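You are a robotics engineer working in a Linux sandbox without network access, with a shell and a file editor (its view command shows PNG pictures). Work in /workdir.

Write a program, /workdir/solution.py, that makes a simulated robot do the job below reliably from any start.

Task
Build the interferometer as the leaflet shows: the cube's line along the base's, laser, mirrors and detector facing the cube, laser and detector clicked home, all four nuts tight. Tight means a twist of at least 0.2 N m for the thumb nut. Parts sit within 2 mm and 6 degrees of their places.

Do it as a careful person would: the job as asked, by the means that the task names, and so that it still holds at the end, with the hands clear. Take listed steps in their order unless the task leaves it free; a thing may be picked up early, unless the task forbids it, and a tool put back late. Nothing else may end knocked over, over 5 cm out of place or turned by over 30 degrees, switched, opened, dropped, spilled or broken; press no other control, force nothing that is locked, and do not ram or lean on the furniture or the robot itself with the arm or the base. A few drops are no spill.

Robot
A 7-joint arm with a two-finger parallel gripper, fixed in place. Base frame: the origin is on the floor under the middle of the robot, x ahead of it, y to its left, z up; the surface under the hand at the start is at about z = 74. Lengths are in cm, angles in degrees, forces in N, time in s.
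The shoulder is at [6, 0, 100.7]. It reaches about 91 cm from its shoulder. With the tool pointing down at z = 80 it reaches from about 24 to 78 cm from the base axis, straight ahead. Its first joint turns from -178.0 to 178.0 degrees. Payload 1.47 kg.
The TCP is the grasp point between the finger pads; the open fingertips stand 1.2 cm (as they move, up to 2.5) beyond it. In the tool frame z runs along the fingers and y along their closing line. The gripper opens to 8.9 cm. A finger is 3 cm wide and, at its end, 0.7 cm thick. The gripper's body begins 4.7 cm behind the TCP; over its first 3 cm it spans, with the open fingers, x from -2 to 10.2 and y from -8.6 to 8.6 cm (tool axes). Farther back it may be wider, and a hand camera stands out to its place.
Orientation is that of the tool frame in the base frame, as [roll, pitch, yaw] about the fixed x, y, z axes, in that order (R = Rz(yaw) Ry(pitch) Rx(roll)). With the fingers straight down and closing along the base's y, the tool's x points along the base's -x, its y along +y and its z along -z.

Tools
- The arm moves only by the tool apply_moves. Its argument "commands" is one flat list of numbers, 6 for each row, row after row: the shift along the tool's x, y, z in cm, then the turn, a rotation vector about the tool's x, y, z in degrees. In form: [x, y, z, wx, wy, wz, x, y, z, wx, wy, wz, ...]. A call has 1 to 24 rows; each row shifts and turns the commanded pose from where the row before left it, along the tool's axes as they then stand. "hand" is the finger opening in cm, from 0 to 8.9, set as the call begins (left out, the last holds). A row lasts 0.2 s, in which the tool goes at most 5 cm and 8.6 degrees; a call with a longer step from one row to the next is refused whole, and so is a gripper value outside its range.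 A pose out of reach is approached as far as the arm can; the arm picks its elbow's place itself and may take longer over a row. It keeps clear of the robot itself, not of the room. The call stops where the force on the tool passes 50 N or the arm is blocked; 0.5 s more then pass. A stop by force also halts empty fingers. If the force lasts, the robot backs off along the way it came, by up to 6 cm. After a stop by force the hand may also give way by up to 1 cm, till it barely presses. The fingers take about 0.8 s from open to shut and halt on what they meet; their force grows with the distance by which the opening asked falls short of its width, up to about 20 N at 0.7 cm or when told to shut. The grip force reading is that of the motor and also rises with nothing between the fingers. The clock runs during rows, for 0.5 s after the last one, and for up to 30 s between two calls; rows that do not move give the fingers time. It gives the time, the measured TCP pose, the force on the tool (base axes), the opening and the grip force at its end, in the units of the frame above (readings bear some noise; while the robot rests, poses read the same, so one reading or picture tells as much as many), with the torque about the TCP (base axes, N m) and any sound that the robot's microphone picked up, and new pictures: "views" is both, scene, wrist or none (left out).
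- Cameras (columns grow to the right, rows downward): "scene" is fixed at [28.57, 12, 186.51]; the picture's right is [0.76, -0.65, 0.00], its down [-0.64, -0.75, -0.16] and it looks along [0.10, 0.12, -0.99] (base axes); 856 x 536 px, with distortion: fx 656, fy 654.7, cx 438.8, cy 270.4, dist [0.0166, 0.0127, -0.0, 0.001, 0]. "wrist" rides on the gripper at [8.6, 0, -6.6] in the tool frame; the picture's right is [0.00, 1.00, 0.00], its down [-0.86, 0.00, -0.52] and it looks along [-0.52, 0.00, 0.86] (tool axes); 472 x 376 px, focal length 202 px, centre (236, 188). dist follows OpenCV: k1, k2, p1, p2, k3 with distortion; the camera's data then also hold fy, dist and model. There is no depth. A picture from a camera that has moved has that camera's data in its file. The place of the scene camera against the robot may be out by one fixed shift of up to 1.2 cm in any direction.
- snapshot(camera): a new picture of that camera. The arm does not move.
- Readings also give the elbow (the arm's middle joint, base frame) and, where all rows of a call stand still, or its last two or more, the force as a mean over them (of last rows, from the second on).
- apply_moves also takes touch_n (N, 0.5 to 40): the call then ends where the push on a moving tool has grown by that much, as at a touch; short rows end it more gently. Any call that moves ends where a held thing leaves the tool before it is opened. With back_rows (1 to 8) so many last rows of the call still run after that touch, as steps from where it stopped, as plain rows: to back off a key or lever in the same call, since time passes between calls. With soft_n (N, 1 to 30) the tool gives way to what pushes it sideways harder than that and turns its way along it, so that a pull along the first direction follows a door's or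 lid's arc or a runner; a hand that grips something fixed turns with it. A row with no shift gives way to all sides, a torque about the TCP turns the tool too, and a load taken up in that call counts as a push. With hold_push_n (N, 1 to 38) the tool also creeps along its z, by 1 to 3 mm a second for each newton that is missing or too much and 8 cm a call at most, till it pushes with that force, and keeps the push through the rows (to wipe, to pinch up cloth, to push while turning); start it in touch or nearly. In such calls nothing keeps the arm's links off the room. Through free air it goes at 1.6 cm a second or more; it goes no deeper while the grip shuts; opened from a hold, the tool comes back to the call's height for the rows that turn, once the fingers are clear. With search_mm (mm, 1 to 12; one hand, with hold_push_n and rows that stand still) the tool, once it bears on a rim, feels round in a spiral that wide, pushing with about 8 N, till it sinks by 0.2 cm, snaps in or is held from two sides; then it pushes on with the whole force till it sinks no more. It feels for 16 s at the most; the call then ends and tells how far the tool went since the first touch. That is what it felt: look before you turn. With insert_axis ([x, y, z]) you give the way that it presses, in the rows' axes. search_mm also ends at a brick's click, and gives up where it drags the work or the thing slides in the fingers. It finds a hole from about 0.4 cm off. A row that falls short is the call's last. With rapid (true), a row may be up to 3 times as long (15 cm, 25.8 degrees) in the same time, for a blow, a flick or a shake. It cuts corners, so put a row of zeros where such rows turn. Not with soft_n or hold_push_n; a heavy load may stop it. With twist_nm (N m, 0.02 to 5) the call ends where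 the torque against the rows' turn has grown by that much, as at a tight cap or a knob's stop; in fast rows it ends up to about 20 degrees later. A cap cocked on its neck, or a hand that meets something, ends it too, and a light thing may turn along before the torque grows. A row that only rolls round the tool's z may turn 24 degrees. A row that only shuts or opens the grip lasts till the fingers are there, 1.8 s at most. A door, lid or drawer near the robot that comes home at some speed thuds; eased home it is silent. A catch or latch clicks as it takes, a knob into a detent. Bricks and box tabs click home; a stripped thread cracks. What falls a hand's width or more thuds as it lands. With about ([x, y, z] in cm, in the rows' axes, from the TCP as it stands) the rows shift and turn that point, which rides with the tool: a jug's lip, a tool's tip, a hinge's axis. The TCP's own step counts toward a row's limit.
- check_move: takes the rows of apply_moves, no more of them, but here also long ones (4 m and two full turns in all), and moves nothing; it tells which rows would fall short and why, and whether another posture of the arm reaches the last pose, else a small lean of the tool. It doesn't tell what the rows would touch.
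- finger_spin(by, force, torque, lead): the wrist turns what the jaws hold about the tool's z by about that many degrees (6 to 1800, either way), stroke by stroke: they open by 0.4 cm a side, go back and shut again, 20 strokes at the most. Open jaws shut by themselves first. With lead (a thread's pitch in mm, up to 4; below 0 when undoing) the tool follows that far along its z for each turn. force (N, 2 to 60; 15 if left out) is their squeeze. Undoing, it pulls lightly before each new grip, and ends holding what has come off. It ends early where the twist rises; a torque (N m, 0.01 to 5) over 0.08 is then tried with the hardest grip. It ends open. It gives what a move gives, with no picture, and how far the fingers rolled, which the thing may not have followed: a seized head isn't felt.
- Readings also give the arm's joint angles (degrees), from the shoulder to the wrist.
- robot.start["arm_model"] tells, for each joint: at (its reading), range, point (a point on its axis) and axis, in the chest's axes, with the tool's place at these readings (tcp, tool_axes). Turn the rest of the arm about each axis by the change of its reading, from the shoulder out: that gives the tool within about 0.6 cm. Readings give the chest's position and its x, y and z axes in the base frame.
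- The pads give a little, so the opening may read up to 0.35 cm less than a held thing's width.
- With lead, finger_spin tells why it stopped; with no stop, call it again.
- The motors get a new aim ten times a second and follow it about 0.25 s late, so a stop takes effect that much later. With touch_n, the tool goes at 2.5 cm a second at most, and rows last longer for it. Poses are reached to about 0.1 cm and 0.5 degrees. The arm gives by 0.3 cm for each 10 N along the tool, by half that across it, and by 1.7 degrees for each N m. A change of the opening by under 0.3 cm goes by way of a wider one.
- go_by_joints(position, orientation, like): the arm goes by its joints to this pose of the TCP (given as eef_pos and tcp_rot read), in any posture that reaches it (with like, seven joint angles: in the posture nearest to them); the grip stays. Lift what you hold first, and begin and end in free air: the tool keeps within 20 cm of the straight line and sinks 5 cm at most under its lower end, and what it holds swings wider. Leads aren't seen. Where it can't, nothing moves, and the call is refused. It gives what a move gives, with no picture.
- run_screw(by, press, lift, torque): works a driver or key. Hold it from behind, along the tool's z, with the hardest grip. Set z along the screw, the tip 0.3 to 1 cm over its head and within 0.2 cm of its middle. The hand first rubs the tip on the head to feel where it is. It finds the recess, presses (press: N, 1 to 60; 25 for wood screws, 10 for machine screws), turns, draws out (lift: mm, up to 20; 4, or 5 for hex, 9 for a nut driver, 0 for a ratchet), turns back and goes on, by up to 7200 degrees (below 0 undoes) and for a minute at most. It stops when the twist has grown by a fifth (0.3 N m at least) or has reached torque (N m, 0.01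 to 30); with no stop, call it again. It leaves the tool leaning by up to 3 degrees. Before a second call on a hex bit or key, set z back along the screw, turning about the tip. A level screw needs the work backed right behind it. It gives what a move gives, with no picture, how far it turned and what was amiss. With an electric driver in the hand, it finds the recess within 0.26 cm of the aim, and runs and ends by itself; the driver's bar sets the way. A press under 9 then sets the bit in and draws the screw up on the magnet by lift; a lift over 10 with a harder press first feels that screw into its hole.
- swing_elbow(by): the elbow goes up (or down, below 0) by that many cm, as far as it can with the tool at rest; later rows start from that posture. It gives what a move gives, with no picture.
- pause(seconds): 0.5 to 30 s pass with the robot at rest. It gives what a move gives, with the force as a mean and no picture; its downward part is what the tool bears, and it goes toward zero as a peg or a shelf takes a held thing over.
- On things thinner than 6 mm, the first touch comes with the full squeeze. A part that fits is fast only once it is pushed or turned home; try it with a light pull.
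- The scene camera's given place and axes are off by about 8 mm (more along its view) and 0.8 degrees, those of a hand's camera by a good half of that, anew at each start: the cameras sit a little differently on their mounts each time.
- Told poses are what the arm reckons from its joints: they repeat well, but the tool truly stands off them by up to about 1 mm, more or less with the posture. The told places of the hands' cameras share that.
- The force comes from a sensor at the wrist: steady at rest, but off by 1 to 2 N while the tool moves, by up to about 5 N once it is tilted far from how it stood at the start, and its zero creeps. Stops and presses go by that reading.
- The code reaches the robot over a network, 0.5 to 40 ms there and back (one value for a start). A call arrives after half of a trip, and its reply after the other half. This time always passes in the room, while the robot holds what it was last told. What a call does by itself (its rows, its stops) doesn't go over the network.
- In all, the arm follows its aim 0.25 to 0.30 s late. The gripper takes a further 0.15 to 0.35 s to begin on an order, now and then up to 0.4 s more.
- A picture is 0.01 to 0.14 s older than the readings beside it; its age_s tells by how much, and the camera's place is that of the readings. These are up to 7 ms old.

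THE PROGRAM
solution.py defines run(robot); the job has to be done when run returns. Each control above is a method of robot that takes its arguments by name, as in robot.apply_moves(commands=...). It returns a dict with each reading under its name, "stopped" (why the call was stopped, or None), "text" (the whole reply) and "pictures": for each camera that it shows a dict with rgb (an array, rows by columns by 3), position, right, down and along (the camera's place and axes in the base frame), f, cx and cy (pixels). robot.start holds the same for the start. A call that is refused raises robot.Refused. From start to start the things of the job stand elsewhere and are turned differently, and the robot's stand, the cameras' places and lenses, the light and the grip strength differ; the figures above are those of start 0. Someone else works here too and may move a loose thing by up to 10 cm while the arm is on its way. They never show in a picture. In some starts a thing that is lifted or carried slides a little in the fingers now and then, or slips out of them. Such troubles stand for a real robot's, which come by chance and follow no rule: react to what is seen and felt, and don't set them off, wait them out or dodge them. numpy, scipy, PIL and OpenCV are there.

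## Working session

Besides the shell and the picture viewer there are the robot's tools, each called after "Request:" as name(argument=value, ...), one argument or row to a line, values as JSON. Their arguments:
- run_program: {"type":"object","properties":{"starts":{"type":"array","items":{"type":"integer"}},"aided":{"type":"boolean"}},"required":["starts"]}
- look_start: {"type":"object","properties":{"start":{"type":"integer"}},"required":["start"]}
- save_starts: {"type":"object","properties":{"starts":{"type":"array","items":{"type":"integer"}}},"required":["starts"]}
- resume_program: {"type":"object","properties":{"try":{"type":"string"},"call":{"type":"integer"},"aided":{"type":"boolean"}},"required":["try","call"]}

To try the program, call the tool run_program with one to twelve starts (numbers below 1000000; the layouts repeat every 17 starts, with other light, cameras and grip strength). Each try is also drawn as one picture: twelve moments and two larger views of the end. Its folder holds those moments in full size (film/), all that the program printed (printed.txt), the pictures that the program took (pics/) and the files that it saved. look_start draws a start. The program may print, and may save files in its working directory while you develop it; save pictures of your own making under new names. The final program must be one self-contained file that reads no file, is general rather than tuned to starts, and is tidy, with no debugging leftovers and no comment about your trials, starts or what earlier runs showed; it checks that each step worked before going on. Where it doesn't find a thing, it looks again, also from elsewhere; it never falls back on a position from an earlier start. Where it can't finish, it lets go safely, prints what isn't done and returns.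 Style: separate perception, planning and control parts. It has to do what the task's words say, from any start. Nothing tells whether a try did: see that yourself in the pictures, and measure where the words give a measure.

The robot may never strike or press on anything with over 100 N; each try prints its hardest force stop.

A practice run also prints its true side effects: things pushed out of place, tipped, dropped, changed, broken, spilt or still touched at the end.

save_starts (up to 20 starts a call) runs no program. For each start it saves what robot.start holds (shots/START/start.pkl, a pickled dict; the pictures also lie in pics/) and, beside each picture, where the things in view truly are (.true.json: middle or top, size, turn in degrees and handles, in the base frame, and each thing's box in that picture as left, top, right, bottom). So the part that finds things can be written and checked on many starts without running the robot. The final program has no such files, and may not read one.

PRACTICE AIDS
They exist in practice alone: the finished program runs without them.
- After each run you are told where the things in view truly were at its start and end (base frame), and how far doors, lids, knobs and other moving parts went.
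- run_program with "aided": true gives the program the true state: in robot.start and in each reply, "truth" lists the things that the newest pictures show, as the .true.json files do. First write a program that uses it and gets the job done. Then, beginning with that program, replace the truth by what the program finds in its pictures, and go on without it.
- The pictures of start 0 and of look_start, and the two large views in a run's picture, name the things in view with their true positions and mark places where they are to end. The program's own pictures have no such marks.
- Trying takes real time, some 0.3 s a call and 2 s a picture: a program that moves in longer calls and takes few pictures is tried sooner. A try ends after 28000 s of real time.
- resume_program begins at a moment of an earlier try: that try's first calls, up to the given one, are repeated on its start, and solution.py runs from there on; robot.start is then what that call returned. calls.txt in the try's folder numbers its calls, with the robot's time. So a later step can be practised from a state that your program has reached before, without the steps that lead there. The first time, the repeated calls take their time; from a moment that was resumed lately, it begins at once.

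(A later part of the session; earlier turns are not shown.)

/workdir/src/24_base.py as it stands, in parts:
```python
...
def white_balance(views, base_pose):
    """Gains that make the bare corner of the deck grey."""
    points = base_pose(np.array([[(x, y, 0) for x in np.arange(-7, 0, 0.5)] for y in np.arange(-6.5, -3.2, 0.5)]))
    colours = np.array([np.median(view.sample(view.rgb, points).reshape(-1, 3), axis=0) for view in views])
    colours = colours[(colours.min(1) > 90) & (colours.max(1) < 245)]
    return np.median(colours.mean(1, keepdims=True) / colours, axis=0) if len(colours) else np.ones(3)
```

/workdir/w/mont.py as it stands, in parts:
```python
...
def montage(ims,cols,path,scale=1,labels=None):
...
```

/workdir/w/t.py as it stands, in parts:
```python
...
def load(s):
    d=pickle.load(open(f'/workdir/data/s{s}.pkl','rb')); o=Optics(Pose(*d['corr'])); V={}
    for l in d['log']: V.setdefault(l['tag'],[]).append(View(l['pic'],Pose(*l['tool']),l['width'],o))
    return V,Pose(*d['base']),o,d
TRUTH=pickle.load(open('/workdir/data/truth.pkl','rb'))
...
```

```bash
cd /workdir && cat src/20_view.py src/22_fit.py
```

```text
# ======================================================================================
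# Perception
# ======================================================================================

def log_colour(rgb):
    """Brightness and hue (three numbers that sum to zero) on a log scale."""
    logs = np.log(np.asarray(rgb, np.float32) + 20)
    brightness = logs.mean(-1, keepdims=True)
    return brightness[..., 0], logs - brightness


def likelihood_table(levels=64):
    """Log-likelihood of every colour (axes red, green, blue, flattened) under each material."""
    scale = (np.arange(levels) + 0.5) * 256 / levels
    brightness, hue = log_colour(np.stack(np.meshgrid(scale, scale, scale, indexing="ij"), -1).reshape(-1, 3))
    grain = 1.8 / np.exp(brightness)
    table = np.zeros((len(MATERIALS), levels ** 3), np.float32)
    for k, entry in enumerate(MATERIALS.values()):
        if entry:
            ramp, tints = log_colour(entry[1])
            spread = np.hypot(entry[0], grain)
            expected = np.stack([np.interp(brightness, ramp, tint) for tint in tints.T], -1)
            beyond = brightness - np.clip(brightness, ramp[0], ramp[-1])
            fit = (-2 * np.log(spread / 0.35) - np.log((ramp[-1] - ramp[0] + 0.3) / 2.2)
                   - 3.5 * np.log1p(((hue - expected) ** 2).sum(1) / spread ** 2 / 5) - 0.5 * (beyond / 0.13) ** 2)
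            table[k] = np.logaddexp(fit, -3.0)
    return table


LIKELIHOOD = likelihood_table()


@dataclass
class Optics:
    """What the robot learns about its wrist camera: its true seat and its colour cast."""
    correction: Pose = field(default_factory=Pose)
    balance: np.ndarray = field(default_factory=lambda: np.ones(3))


class View:
    """One picture of the wrist camera, with the tool's pose and opening at that moment."""

    def __init__(self, picture, tool, width, optics):
        self.rgb = np.ascontiguousarray(picture["rgb"])
        axes = np.array([picture["right"], picture["down"], picture["along"]], float).T
        self.told = Pose(picture["position"], Rotation.from_matrix(axes).as_matrix())
        self.f, self.centre = picture["f"], np.array([picture["cx"], picture["cy"]], float)
        self.tool, self.width, self.optics = tool, width, optics
        self.size = self.rgb.shape[1::-1]

    @property
    def camera(self):
        return self.told @ self.optics.correction

    @cached_property
    def tone(self):
        """The picture without its colour cast, exposed so that the bench top has a set brightness."""
        rgb = self.rgb * self.optics.balance.astype(np.float32)
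        red, green, blue = rgb[::4, ::4].reshape(-1, 3).T + 1
        bench = (green > 1.2 * red) & (green < 1.6 * red) & (np.abs(blue / green - 1) < 0.08) & (green > 45)
        return rgb * float(np.clip(115 / np.median(green[bench]), 0.75, 1.35) if bench.mean() > 0.05 else 1)

    @cached_property
    def codes(self):
        """Each pixel's column in the likelihood table."""
        levels = np.clip(self.tone / 4, 0, 63).astype(np.int32)
        return (levels[..., 0] * 64 + levels[..., 1]) * 64 + levels[..., 2]

    def project(self, points, camera=None):
        local = (camera or self.camera).local(points)
        return self.centre + self.f * local[..., :2] / np.maximum(local[..., 2:], 0.5)

    def rays(self):
        """Every pixel's ray, of unit depth."""
        u, v = np.meshgrid(*[(np.arange(n) - c) / self.f for n, c in zip(self.size, self.centre)])
        return np.dstack([u, v, np.ones_like(u)]) @ self.camera.R.T

    def sample(self, image, points, outside=0):
        uv = self.project(points).astype(np.float32)
        return cv2.remap(image, uv[..., 0], uv[..., 1], cv2.INTER_LINEAR, borderValue=outside)

    def cast(self, solids):
        """Depth and material, pixel by pixel, of the nearest of the solids."""
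        camera, rays = self.camera, self.rays()
        depth, material = np.full(rays.shape[:2], np.inf), np.full(rays.shape[:2], MATERIAL["any"])
        for solid in solids:
            corners = solid.corners
            if camera.local(corners)[:, 2].max() < 0.5:
                continue
            pixels = self.project(corners)
            (u0, v0), (u1, v1) = np.clip([pixels.min(0), pixels.max(0) + 2], 0, self.size).astype(int)
            if u1 > u0 and v1 > v0:
                entry, window = solid.entry(camera.p, rays[v0:v1, u0:u1]), np.s_[v0:v1, u0:u1]
                material[window][entry < depth[window]] = MATERIAL[solid.material]
                depth[window] = np.minimum(depth[window], entry)
        return depth, material

    @cached_property
    def hand_depth(self):
        depth = self.cast([solid.placed(self.tool) for solid in hand_solids(self.width)[:-1]])[0]
        return cv2.erode(np.minimum(depth, 999).astype(np.float32), np.ones((3, 3)))


@dataclass(eq=False)
class Thing:
    kind: Kind
    pose: Pose
    built_in: bool = False

    @property
    def solids(self):
        return [solid.placed(self.pose) for solid in self.kind.shape.solids]


class World:
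    """What is known of the bench and the things on it."""

    def __init__(self, base_pose):
        self.base = Thing(BASE, base_pose)
        self.things = [self.base]
        self.table = base_pose.p[2] - DECK_HEIGHT
        self.outline = base_pose(flat(-75, 75, -35, 55, 0))[:, :2]

    def loose(self, kind):
        return [thing for thing in self.things if thing.kind is kind and not thing.built_in]

    def inset(self, points):
        """How far points lie inside the bench top's outline."""
        sides = unit(np.roll(self.outline, -1, axis=0) - self.outline)
        inward = sides[:, ::-1] * (-1, 1)
        return (np.asarray(points)[..., :2] @ inward.T - (self.outline * inward).sum(1)).min(-1)

    def support(self, points, without=None):
        """Height of what a small thing at these points would rest on."""
        points = np.asarray(points, float)
        height = np.full(points.shape[:-1], self.table)
        for thing in self.things:
            if thing.kind in (BOARD, TRAY, LID, BASE) and thing is not without:
                for solid in thing.solids[:2 if thing.kind is BASE else 1]:
                    over = np.all(np.abs(solid.pose.local(points)[..., :2]) < solid.half[:2], axis=-1)
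                    height = np.where(over, np.maximum(height, solid.pose.p[2] + solid.half[2]), height)
        return height

    def move_base(self, pose):
        change = pose @ self.base.pose.inv()
        for thing in self.things:
            if thing.built_in or thing is self.base:
                thing.pose = change @ thing.pose


class Sight:
    """A view set against what the world already explains: per material and pixel, how much better
    that material fits than the expected background does, from -1 to 1 (in hundredths)."""

    def __init__(self, view, world, without=()):
        self.view, self.camera = view, view.camera
        depth, material = view.cast([s for thing in world.things if thing not in without for s in thing.solids])
        rays = view.rays()[::2, ::2]
        ground = self.camera.p + rays * ((world.table - self.camera.p[2]) / np.minimum(rays[..., 2:], -1e-3))
        bench = cv2.resize((world.inset(ground) > 0.2).astype(np.uint8), view.size) > 0
        material[bench & np.isinf(depth)] = MATERIAL["bench"]
        self.depth = np.minimum(depth, view.hand_depth).astype(np.float32)
        background = np.full(depth.shape, -9, np.float32)
        for k in np.unique(material):
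            near = cv2.dilate((material == k).astype(np.uint8), np.ones((5, 5))) > 0
            background[near] = np.maximum(background[near], LIKELIHOOD[k][view.codes[near]])
        self.evidence = (np.clip((LIKELIHOOD[:, view.codes] - background) / 3.5, -1, 1) * 100).astype(np.int8)
        self.evidence[MATERIAL["any"]] = 0
        self.evidence[:, view.hand_depth < 99] = 0
        self.depth[[0, -1]] = self.depth[:, [0, -1]] = 0

    def worth(self, point):
        """How much this sight shows of a small thing at the point; 0 if it is hidden."""
        u, v = np.round(self.view.project(point)).astype(int)
        depth = self.camera.local(point)[2]
        if not (8 <= u < self.view.size[0] - 8 and 8 <= v < self.view.size[1] - 8 and depth > 3):
            return 0.0
        return float(np.mean(self.depth[v - 8:v + 9:4, u - 8:u + 9:4] > depth - 1.5)) / np.sum((point - self.camera.p) ** 2)


def colour_scores(shape, places, turns, sights, count=None):
    """For a batch of poses: the pixels that speak for the shape less those against it, and all its pixels."""
    chosen = np.flatnonzero(shape.materials != MATERIAL["any"])
    share = 1.0
    if count and count < len(chosen):
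        share = len(chosen) / count
        chosen = np.random.default_rng(0).choice(chosen, count, replace=False)
    points, normals = shape.points[chosen].astype(np.float32), shape.normals[chosen].astype(np.float32)
    offsets, areas = (points * normals).sum(1), (shape.areas[chosen] * share).astype(np.float32)
    scores, seen = np.zeros(len(places)), np.zeros(len(places))
    for sight, start in itertools.product(sights, range(0, len(places), 400)):
        view, part = sight.view, slice(start, start + 400)
        (width, height), (cx, cy) = view.size, view.centre.astype(np.float32) + 0.5
        R = (sight.camera.R.T @ turns[part]).astype(np.float32)
        p = sight.camera.local(places[part]).astype(np.float32)
        x, y, z = [R[:, k] @ points.T + p[:, k:k + 1] for k in range(3)]
        scale = np.float32(view.f) / np.maximum(z, 1)
        pixel = (np.clip(y * scale + cy, 0, height - 1).astype(np.int32) * width
                 + np.clip(x * scale + cx, 0, width - 1).astype(np.int32))
        facing = np.maximum(-np.einsum("nij,ni->nj", R, p) @ normals.T - offsets, 0)
        weight = facing * areas * scale * scale * scale * (sight.depth.ravel()[pixel] > np.maximum(z - 0.6, 1))
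        scores[part] += (weight * sight.evidence.ravel()[pixel + shape.materials[chosen] * (width * height)]).sum(1) / view.f
        seen[part] += weight.sum(1) / view.f
    return scores / 100, seen


def climb(shape, pose, sights, spread, rounds=8, count=500, axes=np.eye(3)):
    """Improves the pose's colour score by trying ever smaller random changes (three shifts, three turns)."""
    random, spread = np.random.default_rng(1), np.r_[spread[:3], np.radians(spread[3:])]
    for _ in range(rounds):
        twists = random.normal(size=(24, 6)) * spread @ np.kron(np.eye(2), axes).T
        twists = np.vstack([twists, -twists, np.zeros(6)])
        turns = Rotation.from_rotvec(twists[:, 3:]).as_matrix() @ pose.R
        scores = colour_scores(shape, pose.p + twists[:, :3], turns, sights, count)[0]
        best = np.argsort(-scores)[:6]
        weights = np.array([6, 4, 3, 2, 1, 1]) * (scores[best] >= scores[-1])
        pose, spread = pose.nudged(weights @ twists[best] / weights.sum()), spread * 0.8
    return pose


@dataclass
class Match:
    """A pose found for a kind of thing, its colour score, and that score per pixel."""
    kind: Kind
    pose: Pose
    score: float
    quality: float
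    edges: float = 0.0


def rate(kind, pose, sights):
    scores, seen = colour_scores(kind.shape, pose.p[None], pose.R[None], sights)
    return Match(kind, pose, scores[0], scores[0] / (seen[0] + 10))


def resting_turns(kind, step):
    """The ways in which a kind can lie on a level surface, in steps of yaw."""
    turns = []
    for up in kind.ups:
        span = (kind.period or step) if abs(up[2]) > 0.99 else 360
        turns += list(turn(EZ, np.arange(0, span, step)) @ swing(up, EZ))
    return np.array(turns)


def grid_around(point, radius, step):
    steps = np.arange(-round(radius / step), round(radius / step) + 1) * step
    return np.array([(point[0] + x, point[1] + y, 0) for x in steps for y in steps if math.hypot(x, y) <= radius + 1e-6])


def search(kind, spots, sights, cell, yaw_step, keep, count):
    """The best resting poses of a kind over the spots (points of the surface that it lies on)."""
    turns = resting_turns(kind, yaw_step)
    places = (spots[None] + np.array([kind.rest_height(R) for R in turns])[:, None, None] * EZ).reshape(-1, 3)
    turns = np.repeat(turns, len(spots), axis=0)
    scores, matches = colour_scores(kind.shape, places, turns, sights, count)[0], []
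    while len(matches) < keep and np.isfinite(scores).any():
        best = scores.argmax()
        pose = climb(kind.shape, Pose(places[best], turns[best]), sights, np.array([cell, cell, 0, 0, 0, yaw_step]) * 0.6)
        matches.append(rate(kind, pose, sights))
        if kind.period:
            alike = np.einsum("nij,ij->n", turns, turns[best]) > 1 + 2 * math.cos(math.radians(2.5 * yaw_step))
        else:
            alike = turns[:, :, 2] @ turns[best][:, 2] > math.cos(math.radians(2.5 * yaw_step))
        scores[alike & (np.linalg.norm(places - places[best], axis=1) < 4 * cell)] = -np.inf
    return sorted(matches, key=lambda match: -match.score)


def best_sights(sights, point, count):
    ranked = sorted(((sight.worth(point), k) for k, sight in enumerate(sights)), reverse=True)
    return [sights[k] for worth, k in ranked[:count] if worth > 0]


def search_near(kind, point, sights, world, radius=1.2, keep=3):
    spots = grid_around(point, radius, 0.4)
    spots[:, 2] = world.table if kind is LID else world.support(spots)
    return search(kind, spots, sights, 0.4, 6 if kind is LID else 15, keep, 150)


def bench_grid(world, cell):
    """Points of the bench top, as a grid along the base's axes."""
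    corners = world.base.pose.local(np.c_[world.outline, np.zeros(len(world.outline))])
    x, y = np.meshgrid(*[np.arange(corners[:, k].min(), corners[:, k].max(), cell) for k in (0, 1)])
    return world.base.pose(np.dstack([x, y, np.full(x.shape, -DECK_HEIGHT)]))


def blobs(material, sights, world, least=0.12):
    """Places where unexplained pixels of a material gather, the strongest first."""
    grid = bench_grid(world, 0.4)
    grid[..., 2] = world.support(grid)
    best = np.zeros(grid.shape[:2], np.float32)
    for height in (0.8, 2.2):
        total, weight = np.zeros_like(best), np.zeros_like(best)
        for sight in sights:
            points = grid + height * EZ
            free = sight.view.sample(sight.depth, points) > sight.camera.local(points)[..., 2] - 1
            near = free / (np.sum((points - sight.camera.p) ** 2, axis=2) / 900) ** 2
            total += near * sight.view.sample(np.maximum(sight.evidence[MATERIAL[material]], 0).astype(np.float32), points)
            weight += near
        best = np.maximum(best, cv2.GaussianBlur(total / (weight + 0.1) / 100, (0, 0), 1.3))
    peaks = (best >= cv2.dilate(best, np.ones((7, 7)))) & (best > least) & (world.inset(grid) > 0)
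    return grid[peaks][np.argsort(-best[peaks])]


def match_edges(view, shape, pose, reach, depth=None):
    """For the shape's visible edge points: the points, the picture's normals, the offsets along them
    to the strongest change of colour nearby, and how strong that is."""
    camera = view.camera
    edges = shape.edges @ pose.R.T
    points = edges[:, 0] + pose.p
    facing = np.einsum("nkj,nj->nk", edges[:, 2:], unit(camera.p - points))
    shown = np.where(shape.smooth, facing[:, 0] * facing[:, 1] < 0, facing.max(1) > 0.12)
    pixels = view.project(points)
    shown &= np.all((pixels > reach + 2) & (pixels < np.array(view.size) - reach - 3), axis=1)
    if depth is not None:
        u, v = np.round(pixels[shown]).astype(int).T
        shown[shown] = depth[v, u] > camera.local(points[shown])[:, 2] - 0.5
    points, pixels = points[shown], pixels[shown]
    if not len(points):
        return points, pixels, np.zeros(0), np.zeros(0)
    along = unit(view.project(points + 0.05 * edges[shown, 1]) - pixels)
    across = along[:, ::-1] * [1, -1]
    steps = np.arange(-reach - 1, reach + 1.01, 0.5)
    profile = 0
    for aside in (-1, 0, 1):
        uv = ((pixels + aside * along)[:, None] + steps[:, None] * across[:, None]).astype(np.float32)
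        profile = profile + cv2.remap(view.tone, uv[..., 0], uv[..., 1], cv2.INTER_CUBIC) / 3
    change = np.linalg.norm(profile[:, 2:] - profile[:, :-2], axis=2)
    before, here, after, steps = change[:, :-2], change[:, 1:-1], change[:, 2:], steps[2:-2]
    peaks = here * (here >= before) * (here >= after) * np.exp(-(steps / reach) ** 2)
    pick = np.arange(len(points)), peaks.argmax(1)
    bend = np.minimum(before[pick] - 2 * here[pick] + after[pick], -1e-6)
    offsets = steps[pick[1]] + np.clip(0.25 * (before[pick] - after[pick]) / bend, -0.25, 0.25)
    return points, across, offsets, here[pick] * (peaks[pick] > 0)


def fit_edges(shape, pose, sights, slack, axes=np.eye(3), reaches=(3, 2.5, 2, 1.5, 1.5), faint=7.0):
    """Moves the pose till the shape's edges lie on those of the pictures.

    sights are (view, depth of what may hide the shape); slack is how far the pose may stray, three
    shifts and three turns along the given axes. Returns the pose and the share of edges found.
    """
    frame = np.kron(np.eye(2), axes)
    stiffness = frame @ np.diag(1 / np.r_[slack[:3], np.radians(slack[3:])] ** 2) @ frame.T
    strayed, support = np.zeros(6), 0.0
    for reach in reaches:
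        rows, offsets, strengths = [], [], []
        for view, depth in sights:
            points, across, offset, strength = match_edges(view, shape, pose, reach, depth)
            camera = view.camera
            local = camera.local(points)
            slope = np.c_[across, -(across * local[:, :2]).sum(1) / local[:, 2]] * view.f / local[:, 2:] @ camera.R.T
            rows.append(np.c_[slope, np.cross(points - pose.p, slope)])
            offsets.append(offset)
            strengths.append(strength)
        J, offsets, strengths = np.vstack(rows), np.concatenate(offsets), np.concatenate(strengths)
        if len(J) < 8:
            return pose, 0.0
        trust = np.clip((strengths / faint - 0.5) / 1.5, 0, 1)
        step = np.zeros(6)
        for scale in (1, 0.5, 0.3, 0.25):
            weight = trust / (1 + ((offsets - J @ step) / (scale * reach)) ** 2)
            step = np.linalg.solve(J.T * weight @ J + stiffness, J.T * weight @ offsets - stiffness @ strayed)
        pose, strayed = pose.nudged(step), strayed + step
        support = float(np.mean(trust * np.exp(-((offsets - J @ step) / 0.7) ** 2)))
    return pose, support
```

```bash
cd /workdir && cat src/24_base.py src/26_survey.py src/30_kin.py dev/collect.py w/common.py w/mk.sh w/mont.py w/t_big.py
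```

```text
def spot_base(view, table):
    """How well the pattern of sockets shows in the view (up to 1), and the base's pose there."""
    def detail(image):
        image = image.astype(np.float32)
        return cv2.GaussianBlur(image, (0, 0), 0.8) - cv2.GaussianBlur(image, (0, 0), 3)

    def square(cells):
        steps = np.arange(-cells, cells + 1) * 0.25
        return np.dstack([*np.meshgrid(steps, steps), np.zeros((len(steps),) * 2)])

    grid = square(200) + (*view.camera.p[:2], table + DECK_HEIGHT)
    grey = np.log(view.rgb.mean(2).astype(np.float32) + 25)
    top = np.clip(detail(view.sample(grey, grid + 0.3 * EZ, float(grey.mean()))), -0.25, 0.25)
    best = -1, None
    for yaw in range(0, 360, 4):
        points = square(40) @ turn(EZ, yaw)
        off_rim = np.min([np.abs(Solid(level(seat.p, seat.yaw), np.r_[kind.half[:2], 99], round=not kind.period)
                                 .distance(points) - 0.2) for kind, seat in SOCKETS], axis=0)
        likeness = cv2.matchTemplate(top, detail(np.clip(off_rim / 0.3, 0, 1)), cv2.TM_CCOEFF_NORMED)
        _, peak, _, (i, j) = cv2.minMaxLoc(likeness)
        if peak > best[0]:
            best = peak, level(grid[j + 40, i + 40], yaw)
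    return best


def find_dots(view, base, tolerance):
    """Pixels of those coloured dots of the deck that show whole, each near its expected place."""
    cell, found = 0.06, {}
    steps = np.arange(-round((tolerance + 0.9) / cell), round((tolerance + 0.9) / cell) + 1) * cell
    grid = np.dstack([*np.meshgrid(steps, steps), np.zeros((len(steps),) * 2)])
    for k, (dot, tint) in enumerate(zip(DOTS, log_colour(DOT_COLOURS)[1])):
        patch = view.sample(view.rgb, base(grid + dot)).astype(np.float32)
        lit = patch.mean(2) > 0.6 * np.percentile(patch.mean(2), 80)
        if not lit.any():
            continue
        hue = log_colour(patch)[1]
        hue -= np.median(hue[lit], axis=0)
        along = hue @ unit(tint)
        match = (along - 1.5 * np.linalg.norm(hue - along[..., None] * unit(tint), axis=2)).astype(np.float32)
        smooth = cv2.GaussianBlur(match, (0, 0), 0.2 / cell)
        smooth[np.linalg.norm(grid, axis=2) > tolerance] = -1
        middle = grid.reshape(-1, 3)[smooth.argmax()]
        if smooth.max() < 0.15 * np.linalg.norm(tint):
            continue
        colour = patch - patch.mean(2, keepdims=True)
        for _ in range(3):
            distance = np.linalg.norm(grid - middle, axis=2)
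            core, ring = distance < 0.2, (distance > 0.62) & (distance < 0.8)
            if not ring.any() or not core.any():
                break
            ground = np.median(colour[ring], axis=0)
            full = colour[core].mean(0) - ground
            share = np.clip(((colour - ground) @ full / max(full @ full, 1) - 0.15) / 0.7, 0, 1)
            weight = share * (distance < 0.66)
            middle = np.tensordot(weight, grid, 2) / max(weight.sum(), 1e-6)
        else:
            spread = np.sqrt(np.linalg.eigvalsh(np.cov(grid[..., :2].reshape(-1, 2).T, aweights=weight.ravel() + 1e-9)))
            if 0.16 < spread[0] and spread[1] < 0.25 and spread[1] < 1.22 * spread[0] and share[ring].mean() < 0.06:
                found[k] = view.project(base(middle + dot))
    return found


def calibrate(views, base, optics):
    """Finds the camera's true seat and the base's pose from the dots in several views."""
    for tolerance in (2.0, 0.8, 0.4):
        seen = [(view, find_dots(view, base, tolerance)) for view in views]
        seen = [(view, dots) for view, dots in seen if dots]
        if sum(len(dots) for _, dots in seen) < 20:
            raise Trouble("too few of the base's dots were seen")

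        def misses(x):
            seat, pose = Pose().nudged(x[:6]), level(x[6:9], x[9])
            return np.concatenate([(view.project(pose(DOTS[list(dots)]), view.told @ seat)
                                    - list(dots.values())).ravel() for view, dots in seen] + [x[:3] / 3])

        guess = np.r_[optics.correction.p, Rotation.from_matrix(optics.correction.R).as_rotvec(), base.p, base.yaw]
        fit = least_squares(misses, least_squares(misses, guess, loss="soft_l1").x, loss="cauchy", f_scale=0.4)
        optics.correction, base = Pose().nudged(fit.x[:6]), level(fit.x[6:9], fit.x[9])
    if np.median(np.abs(fit.fun)) > 0.5:
        raise Trouble("the views of the base disagree")
    return base, fit


def white_balance(views, base_pose):
    """Gains that make the bare corner of the deck grey."""
    points = base_pose(np.array([[(x, y, 0) for x in np.arange(-7, 0, 0.5)] for y in np.arange(-6.5, -3.2, 0.5)]))
    colours = np.array([np.median(view.sample(view.rgb, points).reshape(-1, 3), axis=0) for view in views])
    colours = colours[(colours.min(1) > 90) & (colours.max(1) < 245)]
    return np.median(colours.mean(1, keepdims=True) / colours, axis=0) if len(colours) else np.ones(3)


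def bench_outline(views, world):
    """The convex outline of the bench top, as far as the views show it."""
    grid = bench_grid(world, 0.3)
    votes, seen = np.zeros((2,) + grid.shape[:2], np.float32)
    for view in views:
        free = (view.hand_depth > 99).astype(np.float32)
        near = (np.sum((grid - view.camera.p) ** 2, axis=2) / 900) ** -2
        votes += near * view.sample(free * (LIKELIHOOD[MATERIAL["bench"]][view.codes] > 1), grid)
        seen += near * view.sample(free, grid)
    top = cv2.morphologyEx((votes > 0.5 * seen + 0.02).astype(np.uint8), cv2.MORPH_OPEN, np.ones((5, 5)))
    _, labels, stats, _ = cv2.connectedComponentsWithStats(top)
    large = (stats[labels, cv2.CC_STAT_AREA] > 1000) & (top > 0)
    if not large.any():
        raise Trouble("the bench top was not seen")
    return cv2.approxPolyDP(cv2.convexHull(grid[large][:, :2].astype(np.float32)), 0.25, True)[:, 0].astype(float)


def with_depth(sights):
    return [(sight.view, sight.depth) for sight in sights]


def find_large(kind, sights, world):
    """The best match for a large thing anywhere on the bench."""
    cell = 3.5 if kind is LEAFLET else 2.0
    spots = bench_grid(world, cell).reshape(-1, 3)
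    spots = spots[(world.inset(spots) > (-10 if kind is LEAFLET else 4)) & (world.support(spots) <= world.table)]
    pose = search(kind, spots, sights, cell, 15, 5, 40)[0].pose
    pose = climb(kind.shape, pose, sights, np.array([0.4, 0.4, 0, 0, 0, 2]))
    pose, edges = fit_edges(kind.shape, pose, with_depth(sights), np.array([0.5, 0.5, 0.01, 0.01, 0.01, 2]))
    match = rate(kind, pose, sights)
    match.edges = edges
    return match


def find_small(wanted, sights, world):
    """Finds as many of each kind as wanted says; a place goes to the kind that explains it best."""
    matches = []
    peaks = {material: blobs(material, sights, world) for material in {m for kind in wanted for m in kind.tells}}
    for kind in wanted:
        for point in [p for material in kind.tells for p in peaks[material][:10]]:
            near = best_sights(sights, point + EZ, 3)
            if near:
                match = search_near(kind, point, near, world, keep=2)[0]
                match.score /= sum(sight.worth(point + EZ) for sight in near) * near[0].view.f ** 2
                matches.append(match)
    found = []
    for match in sorted(matches, key=lambda match: -match.score):
        if (match.quality > 0.25 and sum(other.kind is match.kind for other in found) < wanted[match.kind]
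                and all(np.linalg.norm((match.pose.p - other.pose.p)[:2]) > 1.5 for other in found)):
            found.append(match)
    return found


# ======================================================================================
# Planning
# ======================================================================================

class Kinematics:
    """Forward and inverse kinematics from the robot's own description of its joints."""

    LIMIT_MARGIN = 4.0

    def __init__(self, start):
        model = start["arm_model"]
        self.at = np.array(model["at"], float)
        self.low, self.high = np.array(model["range"], float).T
        chest = np.array(start["chest position"], float)
        self.points = np.array(model["point"], float) + chest
        self.axes = unit(model["axis"])
        self.cross = np.array([np.cross(np.eye(3), a) for a in self.axes])
        self.tool = Pose(np.array(model["tcp"]) + chest,
                         Rotation.from_matrix(np.array(model["tool_axes"]).T).as_matrix())
        self.shoulder = self.points[0]

    def forward(self, q):
        """The tool's pose, and each joint's point and axis."""
        a = np.radians(q - self.at)[:, None, None]
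        turns = np.eye(3) + np.sin(a) * self.cross + (1 - np.cos(a)) * self.cross @ self.cross
        R, t = np.eye(3), np.zeros(3)
        points, axes = np.empty((7, 3)), np.empty((7, 3))
        for j in range(7):
            points[j], axes[j] = R @ self.points[j] + t, R @ self.axes[j]
            R = R @ turns[j]
            t = points[j] - R @ self.points[j]
        return Pose(t, R) @ self.tool, points, axes

    def descend(self, pose, q):
        """Joint angles near q that reach the pose, or None."""
        q = np.array(q, float)
        ease = np.array([1, 1, 0.35, 1, 1, 1, 1])
        last = np.inf
        for step in range(60):
            tool, points, axes = self.forward(q)
            error = np.r_[pose.p - tool.p, 30 * Rotation.from_matrix(pose.R @ tool.R.T).as_rotvec()]
            size = np.linalg.norm(error)
            if size < 0.02:
                return q
            if step > 8 and size > 0.97 * last:
                return None
            last = size
            J = np.vstack([np.cross(axes, tool.p - points).T, 30 * axes.T]) * ease
            move = np.degrees(ease * (J.T @ np.linalg.solve(J @ J.T + np.eye(6), error)))
            q = np.clip(q + move * min(1, 25 / np.abs(move).max()),
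                        self.low + self.LIMIT_MARGIN, self.high - self.LIMIT_MARGIN)
        return None

    def posture(self, pose, roll_room=6.0):
        """Elbow-up joint angles for the pose, with room left for the wrist to roll; else None."""
        wrist = pose.p - 15 * pose.R[:, 2] - self.shoulder
        if np.linalg.norm(wrist) > 78:
            return None
        azimuth = bearing(wrist)
        seed = np.array([azimuth, 20, 0, 90, 0, 70, 0.0])
        flange = self.forward(seed)[0].R
        rolled = flange.T @ swing(pose.R[:, 2], flange[:, 2]) @ pose.R
        seed[6] = np.clip(bearing(rolled[:, 0]), -160, 160)
        q = self.descend(pose, seed)
        if q is None or abs(q[6]) > self.high[6] - roll_room or abs(q[2]) > 30 or q[3] < 28:
            return None
        return q

    def azimuth(self, point):
        return bearing(np.asarray(point) - self.shoulder)
import pickle
def run(robot):
    kin=Kinematics(robot.start); optics=Optics(); log=[]
    st={'rep':robot.start}
    def tool(): r=st['rep']; return Pose(r['eef_pos'],Rotation.from_euler('xyz',r['tcp_rot'],degrees=True).as_matrix())
    def shot(tag,**kw):
        r=st['rep']=robot.apply_moves(commands=[0]*(30 if kw else 6),views='wrist',**kw); v=View(r['pictures']['wrist'],tool(),r['width'],optics)
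        log.append(dict(tag=tag,pic=r['pictures']['wrist'],tool=(v.tool.p,v.tool.R),width=r['width'],truth=r.get('truth'))); return v
    def cam_at(p,R,tag):
        p=np.array(p,float)
        for k in range(12):
            P=Pose(p-R@[8.6,0,-6.6],R); q=kin.posture(P)
            if q is not None: break
            d=unit((p-kin.shoulder)*[1,1,0]); p=p-d*2*np.sign(np.linalg.norm((p-kin.shoulder)[:2])-50)
        else: print('no posture',tag); return None
        try: st['rep']=robot.go_by_joints(position=P.p.tolist(),orientation=Rotation.from_matrix(R).as_euler('xyz',degrees=True).tolist(),like=q.tolist())
        except robot.Refused as e: print('refused',tag,e); return None
        if st['rep']['stopped']: print(st['rep']['stopped'])
        return shot(tag)
    v=View(robot.start['pictures']['wrist'],tool(),8.9,optics); m,base=spot_base(v,74)
    for az in (20,-20,60,-60):
        if m>0.45: break
        v=cam_at(kin.shoulder*[1,1,0]+turn(EZ,az)@[55,0,112],hand_down(az,-25),'find'); m,base=spot_base(v,74)
    az=kin.azimuth(base.p); views=[]
    for h,back,z,lean in [(0,2,20,-25),(0,13,15,18),(80,7,17,0),(155,7,17,0),(90,0,19,-30),(-80,13,15,18),(-155,7,17,0),(-90,0,19,-30)]:
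        v=cam_at(base.p+turn(EZ,az+h)@[back,0,z],hand_down(az+h,lean),'base')
        if v: views.append(v)
    base,fit=calibrate(views,base,optics)
    print(base.p.round(2),round(base.yaw,2),fit.x[:3].round(2),len(fit.fun)//2-1,np.median(abs(fit.fun)).round(2))
    for x,y in [(45,10),(42,-12),(24,-12),(25,10),(6,-12),(0,10),(-12,-12),(-25,10),(-30,-12),(-48,-12),(-45,10)]:
        p=base([x,y,25]); cam_at(p,hand_down(kin.azimuth(p),-25),'survey')
    p=base([24,-12,14]); cam_at(p,hand_down(kin.azimuth(p),-10),'close')
    p=base([26,4,17]); cam_at(p,hand_down(kin.azimuth(p),-20),'close')
    p=base([-25,-10,15]); cam_at(p,hand_down(kin.azimuth(p),-10),'close')
    p=base([0,-13,14]); cam_at(p,hand_down(kin.azimuth(p),-10),'close')
    if robot.start['eef_pos'][1]<-20:
        p=base([-25,-45,25]); cam_at(p,hand_down(kin.azimuth(p),-25),'grip')
        for w in (6,4,2.4,0.8,0): shot('grip',hand=w)
    pickle.dump(dict(log=log,base=(base.p,base.R),corr=(optics.correction.p,optics.correction.R),start={k:v for k,v in robot.start.items() if k!='pictures'}),open('shots.pkl','wb'))
import pickle,time,sys
sys.path.insert(0,'/workdir/w')
from mont import montage
np.set_printoptions(precision=2,suppress=True,linewidth=170)
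def load(s):
    d=pickle.load(open(f'/workdir/data/s{s}.pkl','rb')); o=Optics(Pose(*d['corr'])); V={}
    for l in d['log']: V.setdefault(l['tag'],[]).append(View(l['pic'],Pose(*l['tool']),l['width'],o))
    return V,Pose(*d['base']),o,d
TRUTH=pickle.load(open('/workdir/data/truth.pkl','rb'))
#!/bin/bash
cd /workdir; cat src/*.py w/common.py $1 > w/t_$$.py; shift; python3 w/t_$$.py "$@"; rm w/t_$$.py
import sys,pickle,numpy as np,cv2
def montage(ims,cols,path,scale=1,labels=None):
    ims=[cv2.resize(i,None,fx=scale,fy=scale,interpolation=cv2.INTER_CUBIC) if scale!=1 else i.copy() for i in ims]
    h=max(i.shape[0] for i in ims); w=max(i.shape[1] for i in ims)
    rows=(len(ims)+cols-1)//cols
    o=np.zeros((rows*h,cols*w,3),np.uint8)
    for k,i in enumerate(ims):
        i=np.ascontiguousarray(i[:,:,::-1])
        if labels is not None: cv2.putText(i,str(labels[k]),(3,14),0,0.5,(0,0,255),1)
        o[k//cols*h:k//cols*h+i.shape[0],k%cols*w:k%cols*w+i.shape[1]]=i
    cv2.imwrite(path,o)
if __name__=='__main__':
    S=pickle.load(open(sys.argv[1]+'/shots.pkl','rb'))
    idx=eval(sys.argv[2]); cols=int(sys.argv[3]); sc=float(sys.argv[4]) if len(sys.argv)>4 else 1
    montage([S[i]['rgb'] for i in idx],cols,'/workdir/w/m.png',sc,list(idx))
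for s in map(int,sys.argv[1:]):
    V,b,o,d=load(s); t=time.time(); o.balance=white_balance(V['base'],b); W=World(b); views=V['survey']+V['base'][:1]
    W.outline=bench_outline(views,W); out=[]
    for kind in (LEAFLET,BOARD,TRAY,WALL):
        S=[Sight(v,W) for v in views]; m=find_large(kind,S,W); W.things.append(Thing(kind,m.pose))
        out.append(f'{kind.name} {b.local(m.pose.p)[:2].round(1)} {wrap(m.pose.yaw-b.yaw,kind.period):.0f} q{m.quality:.2f} e{m.edges:.2f}')
    tw=[x for x in TRUTH[s] if x['name']=='housing wall'][0]
    print(s,' | '.join(out),(m.pose.p-tw['centre'])[:2],round(wrap(m.pose.yaw-tw['yaw'],180),1),round(time.time()-t))
    pickle.dump((W.outline,[(x.kind.name,x.pose.p,x.pose.R) for x in W.things[1:]]),open(f'data/big{s}.pkl','wb'))
```

View /workdir/start0/pics/000_scene.png

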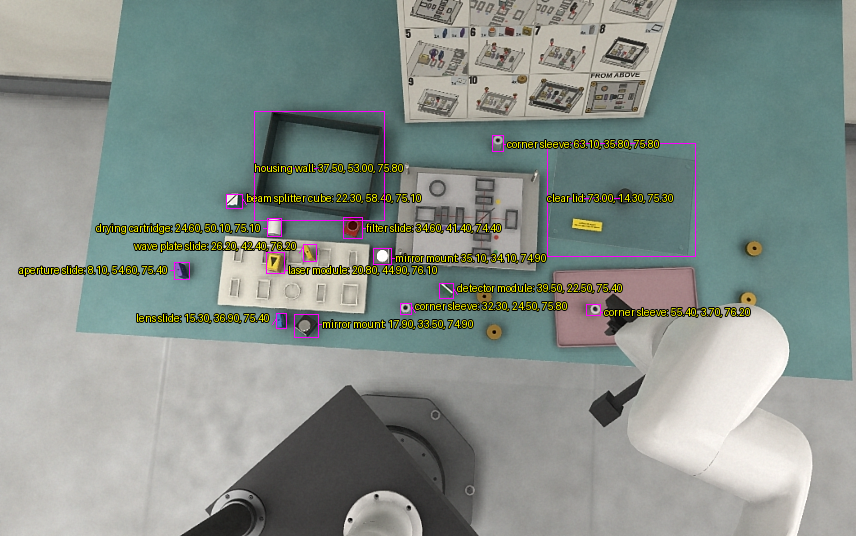

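```bash
cd /workdir && cat > w/t1.py <<'E'
V,b,o,d=load(int(sys.argv[1])); o.balance=white_balance(V['base'],b)
montage([np.clip(v.tone,0,255).astype(np.uint8) for v in V['survey']+V['close'][:1]],4,'w/m.png',0.9,list(range(12)))
print(TRUTH[0][0]); print(d['log'][9]['truth'] and [ (x['name']) for x in d['log'][9]['truth']])
E
w/mk.sh w/t1.py 0
```

```text
{'name': 'beam splitter cube', 'centre': [22.3, 58.4, 75.1], 'size': [2.0, 2.0, 2.2], 'yaw': 139.0, 'tilt': 0, 'foot_top_z': [74.0, 76.2]}
['beam splitter cube', 'aperture slide', 'lens slide', 'mirror mount', 'mirror mount', 'wave plate slide', 'filter slide', 'drying cartridge', 'housing wall', 'clear lid', 'corner sleeve', 'corner sleeve', 'corner sleeve', 'corner sleeve', 'laser module', 'detector module']
```

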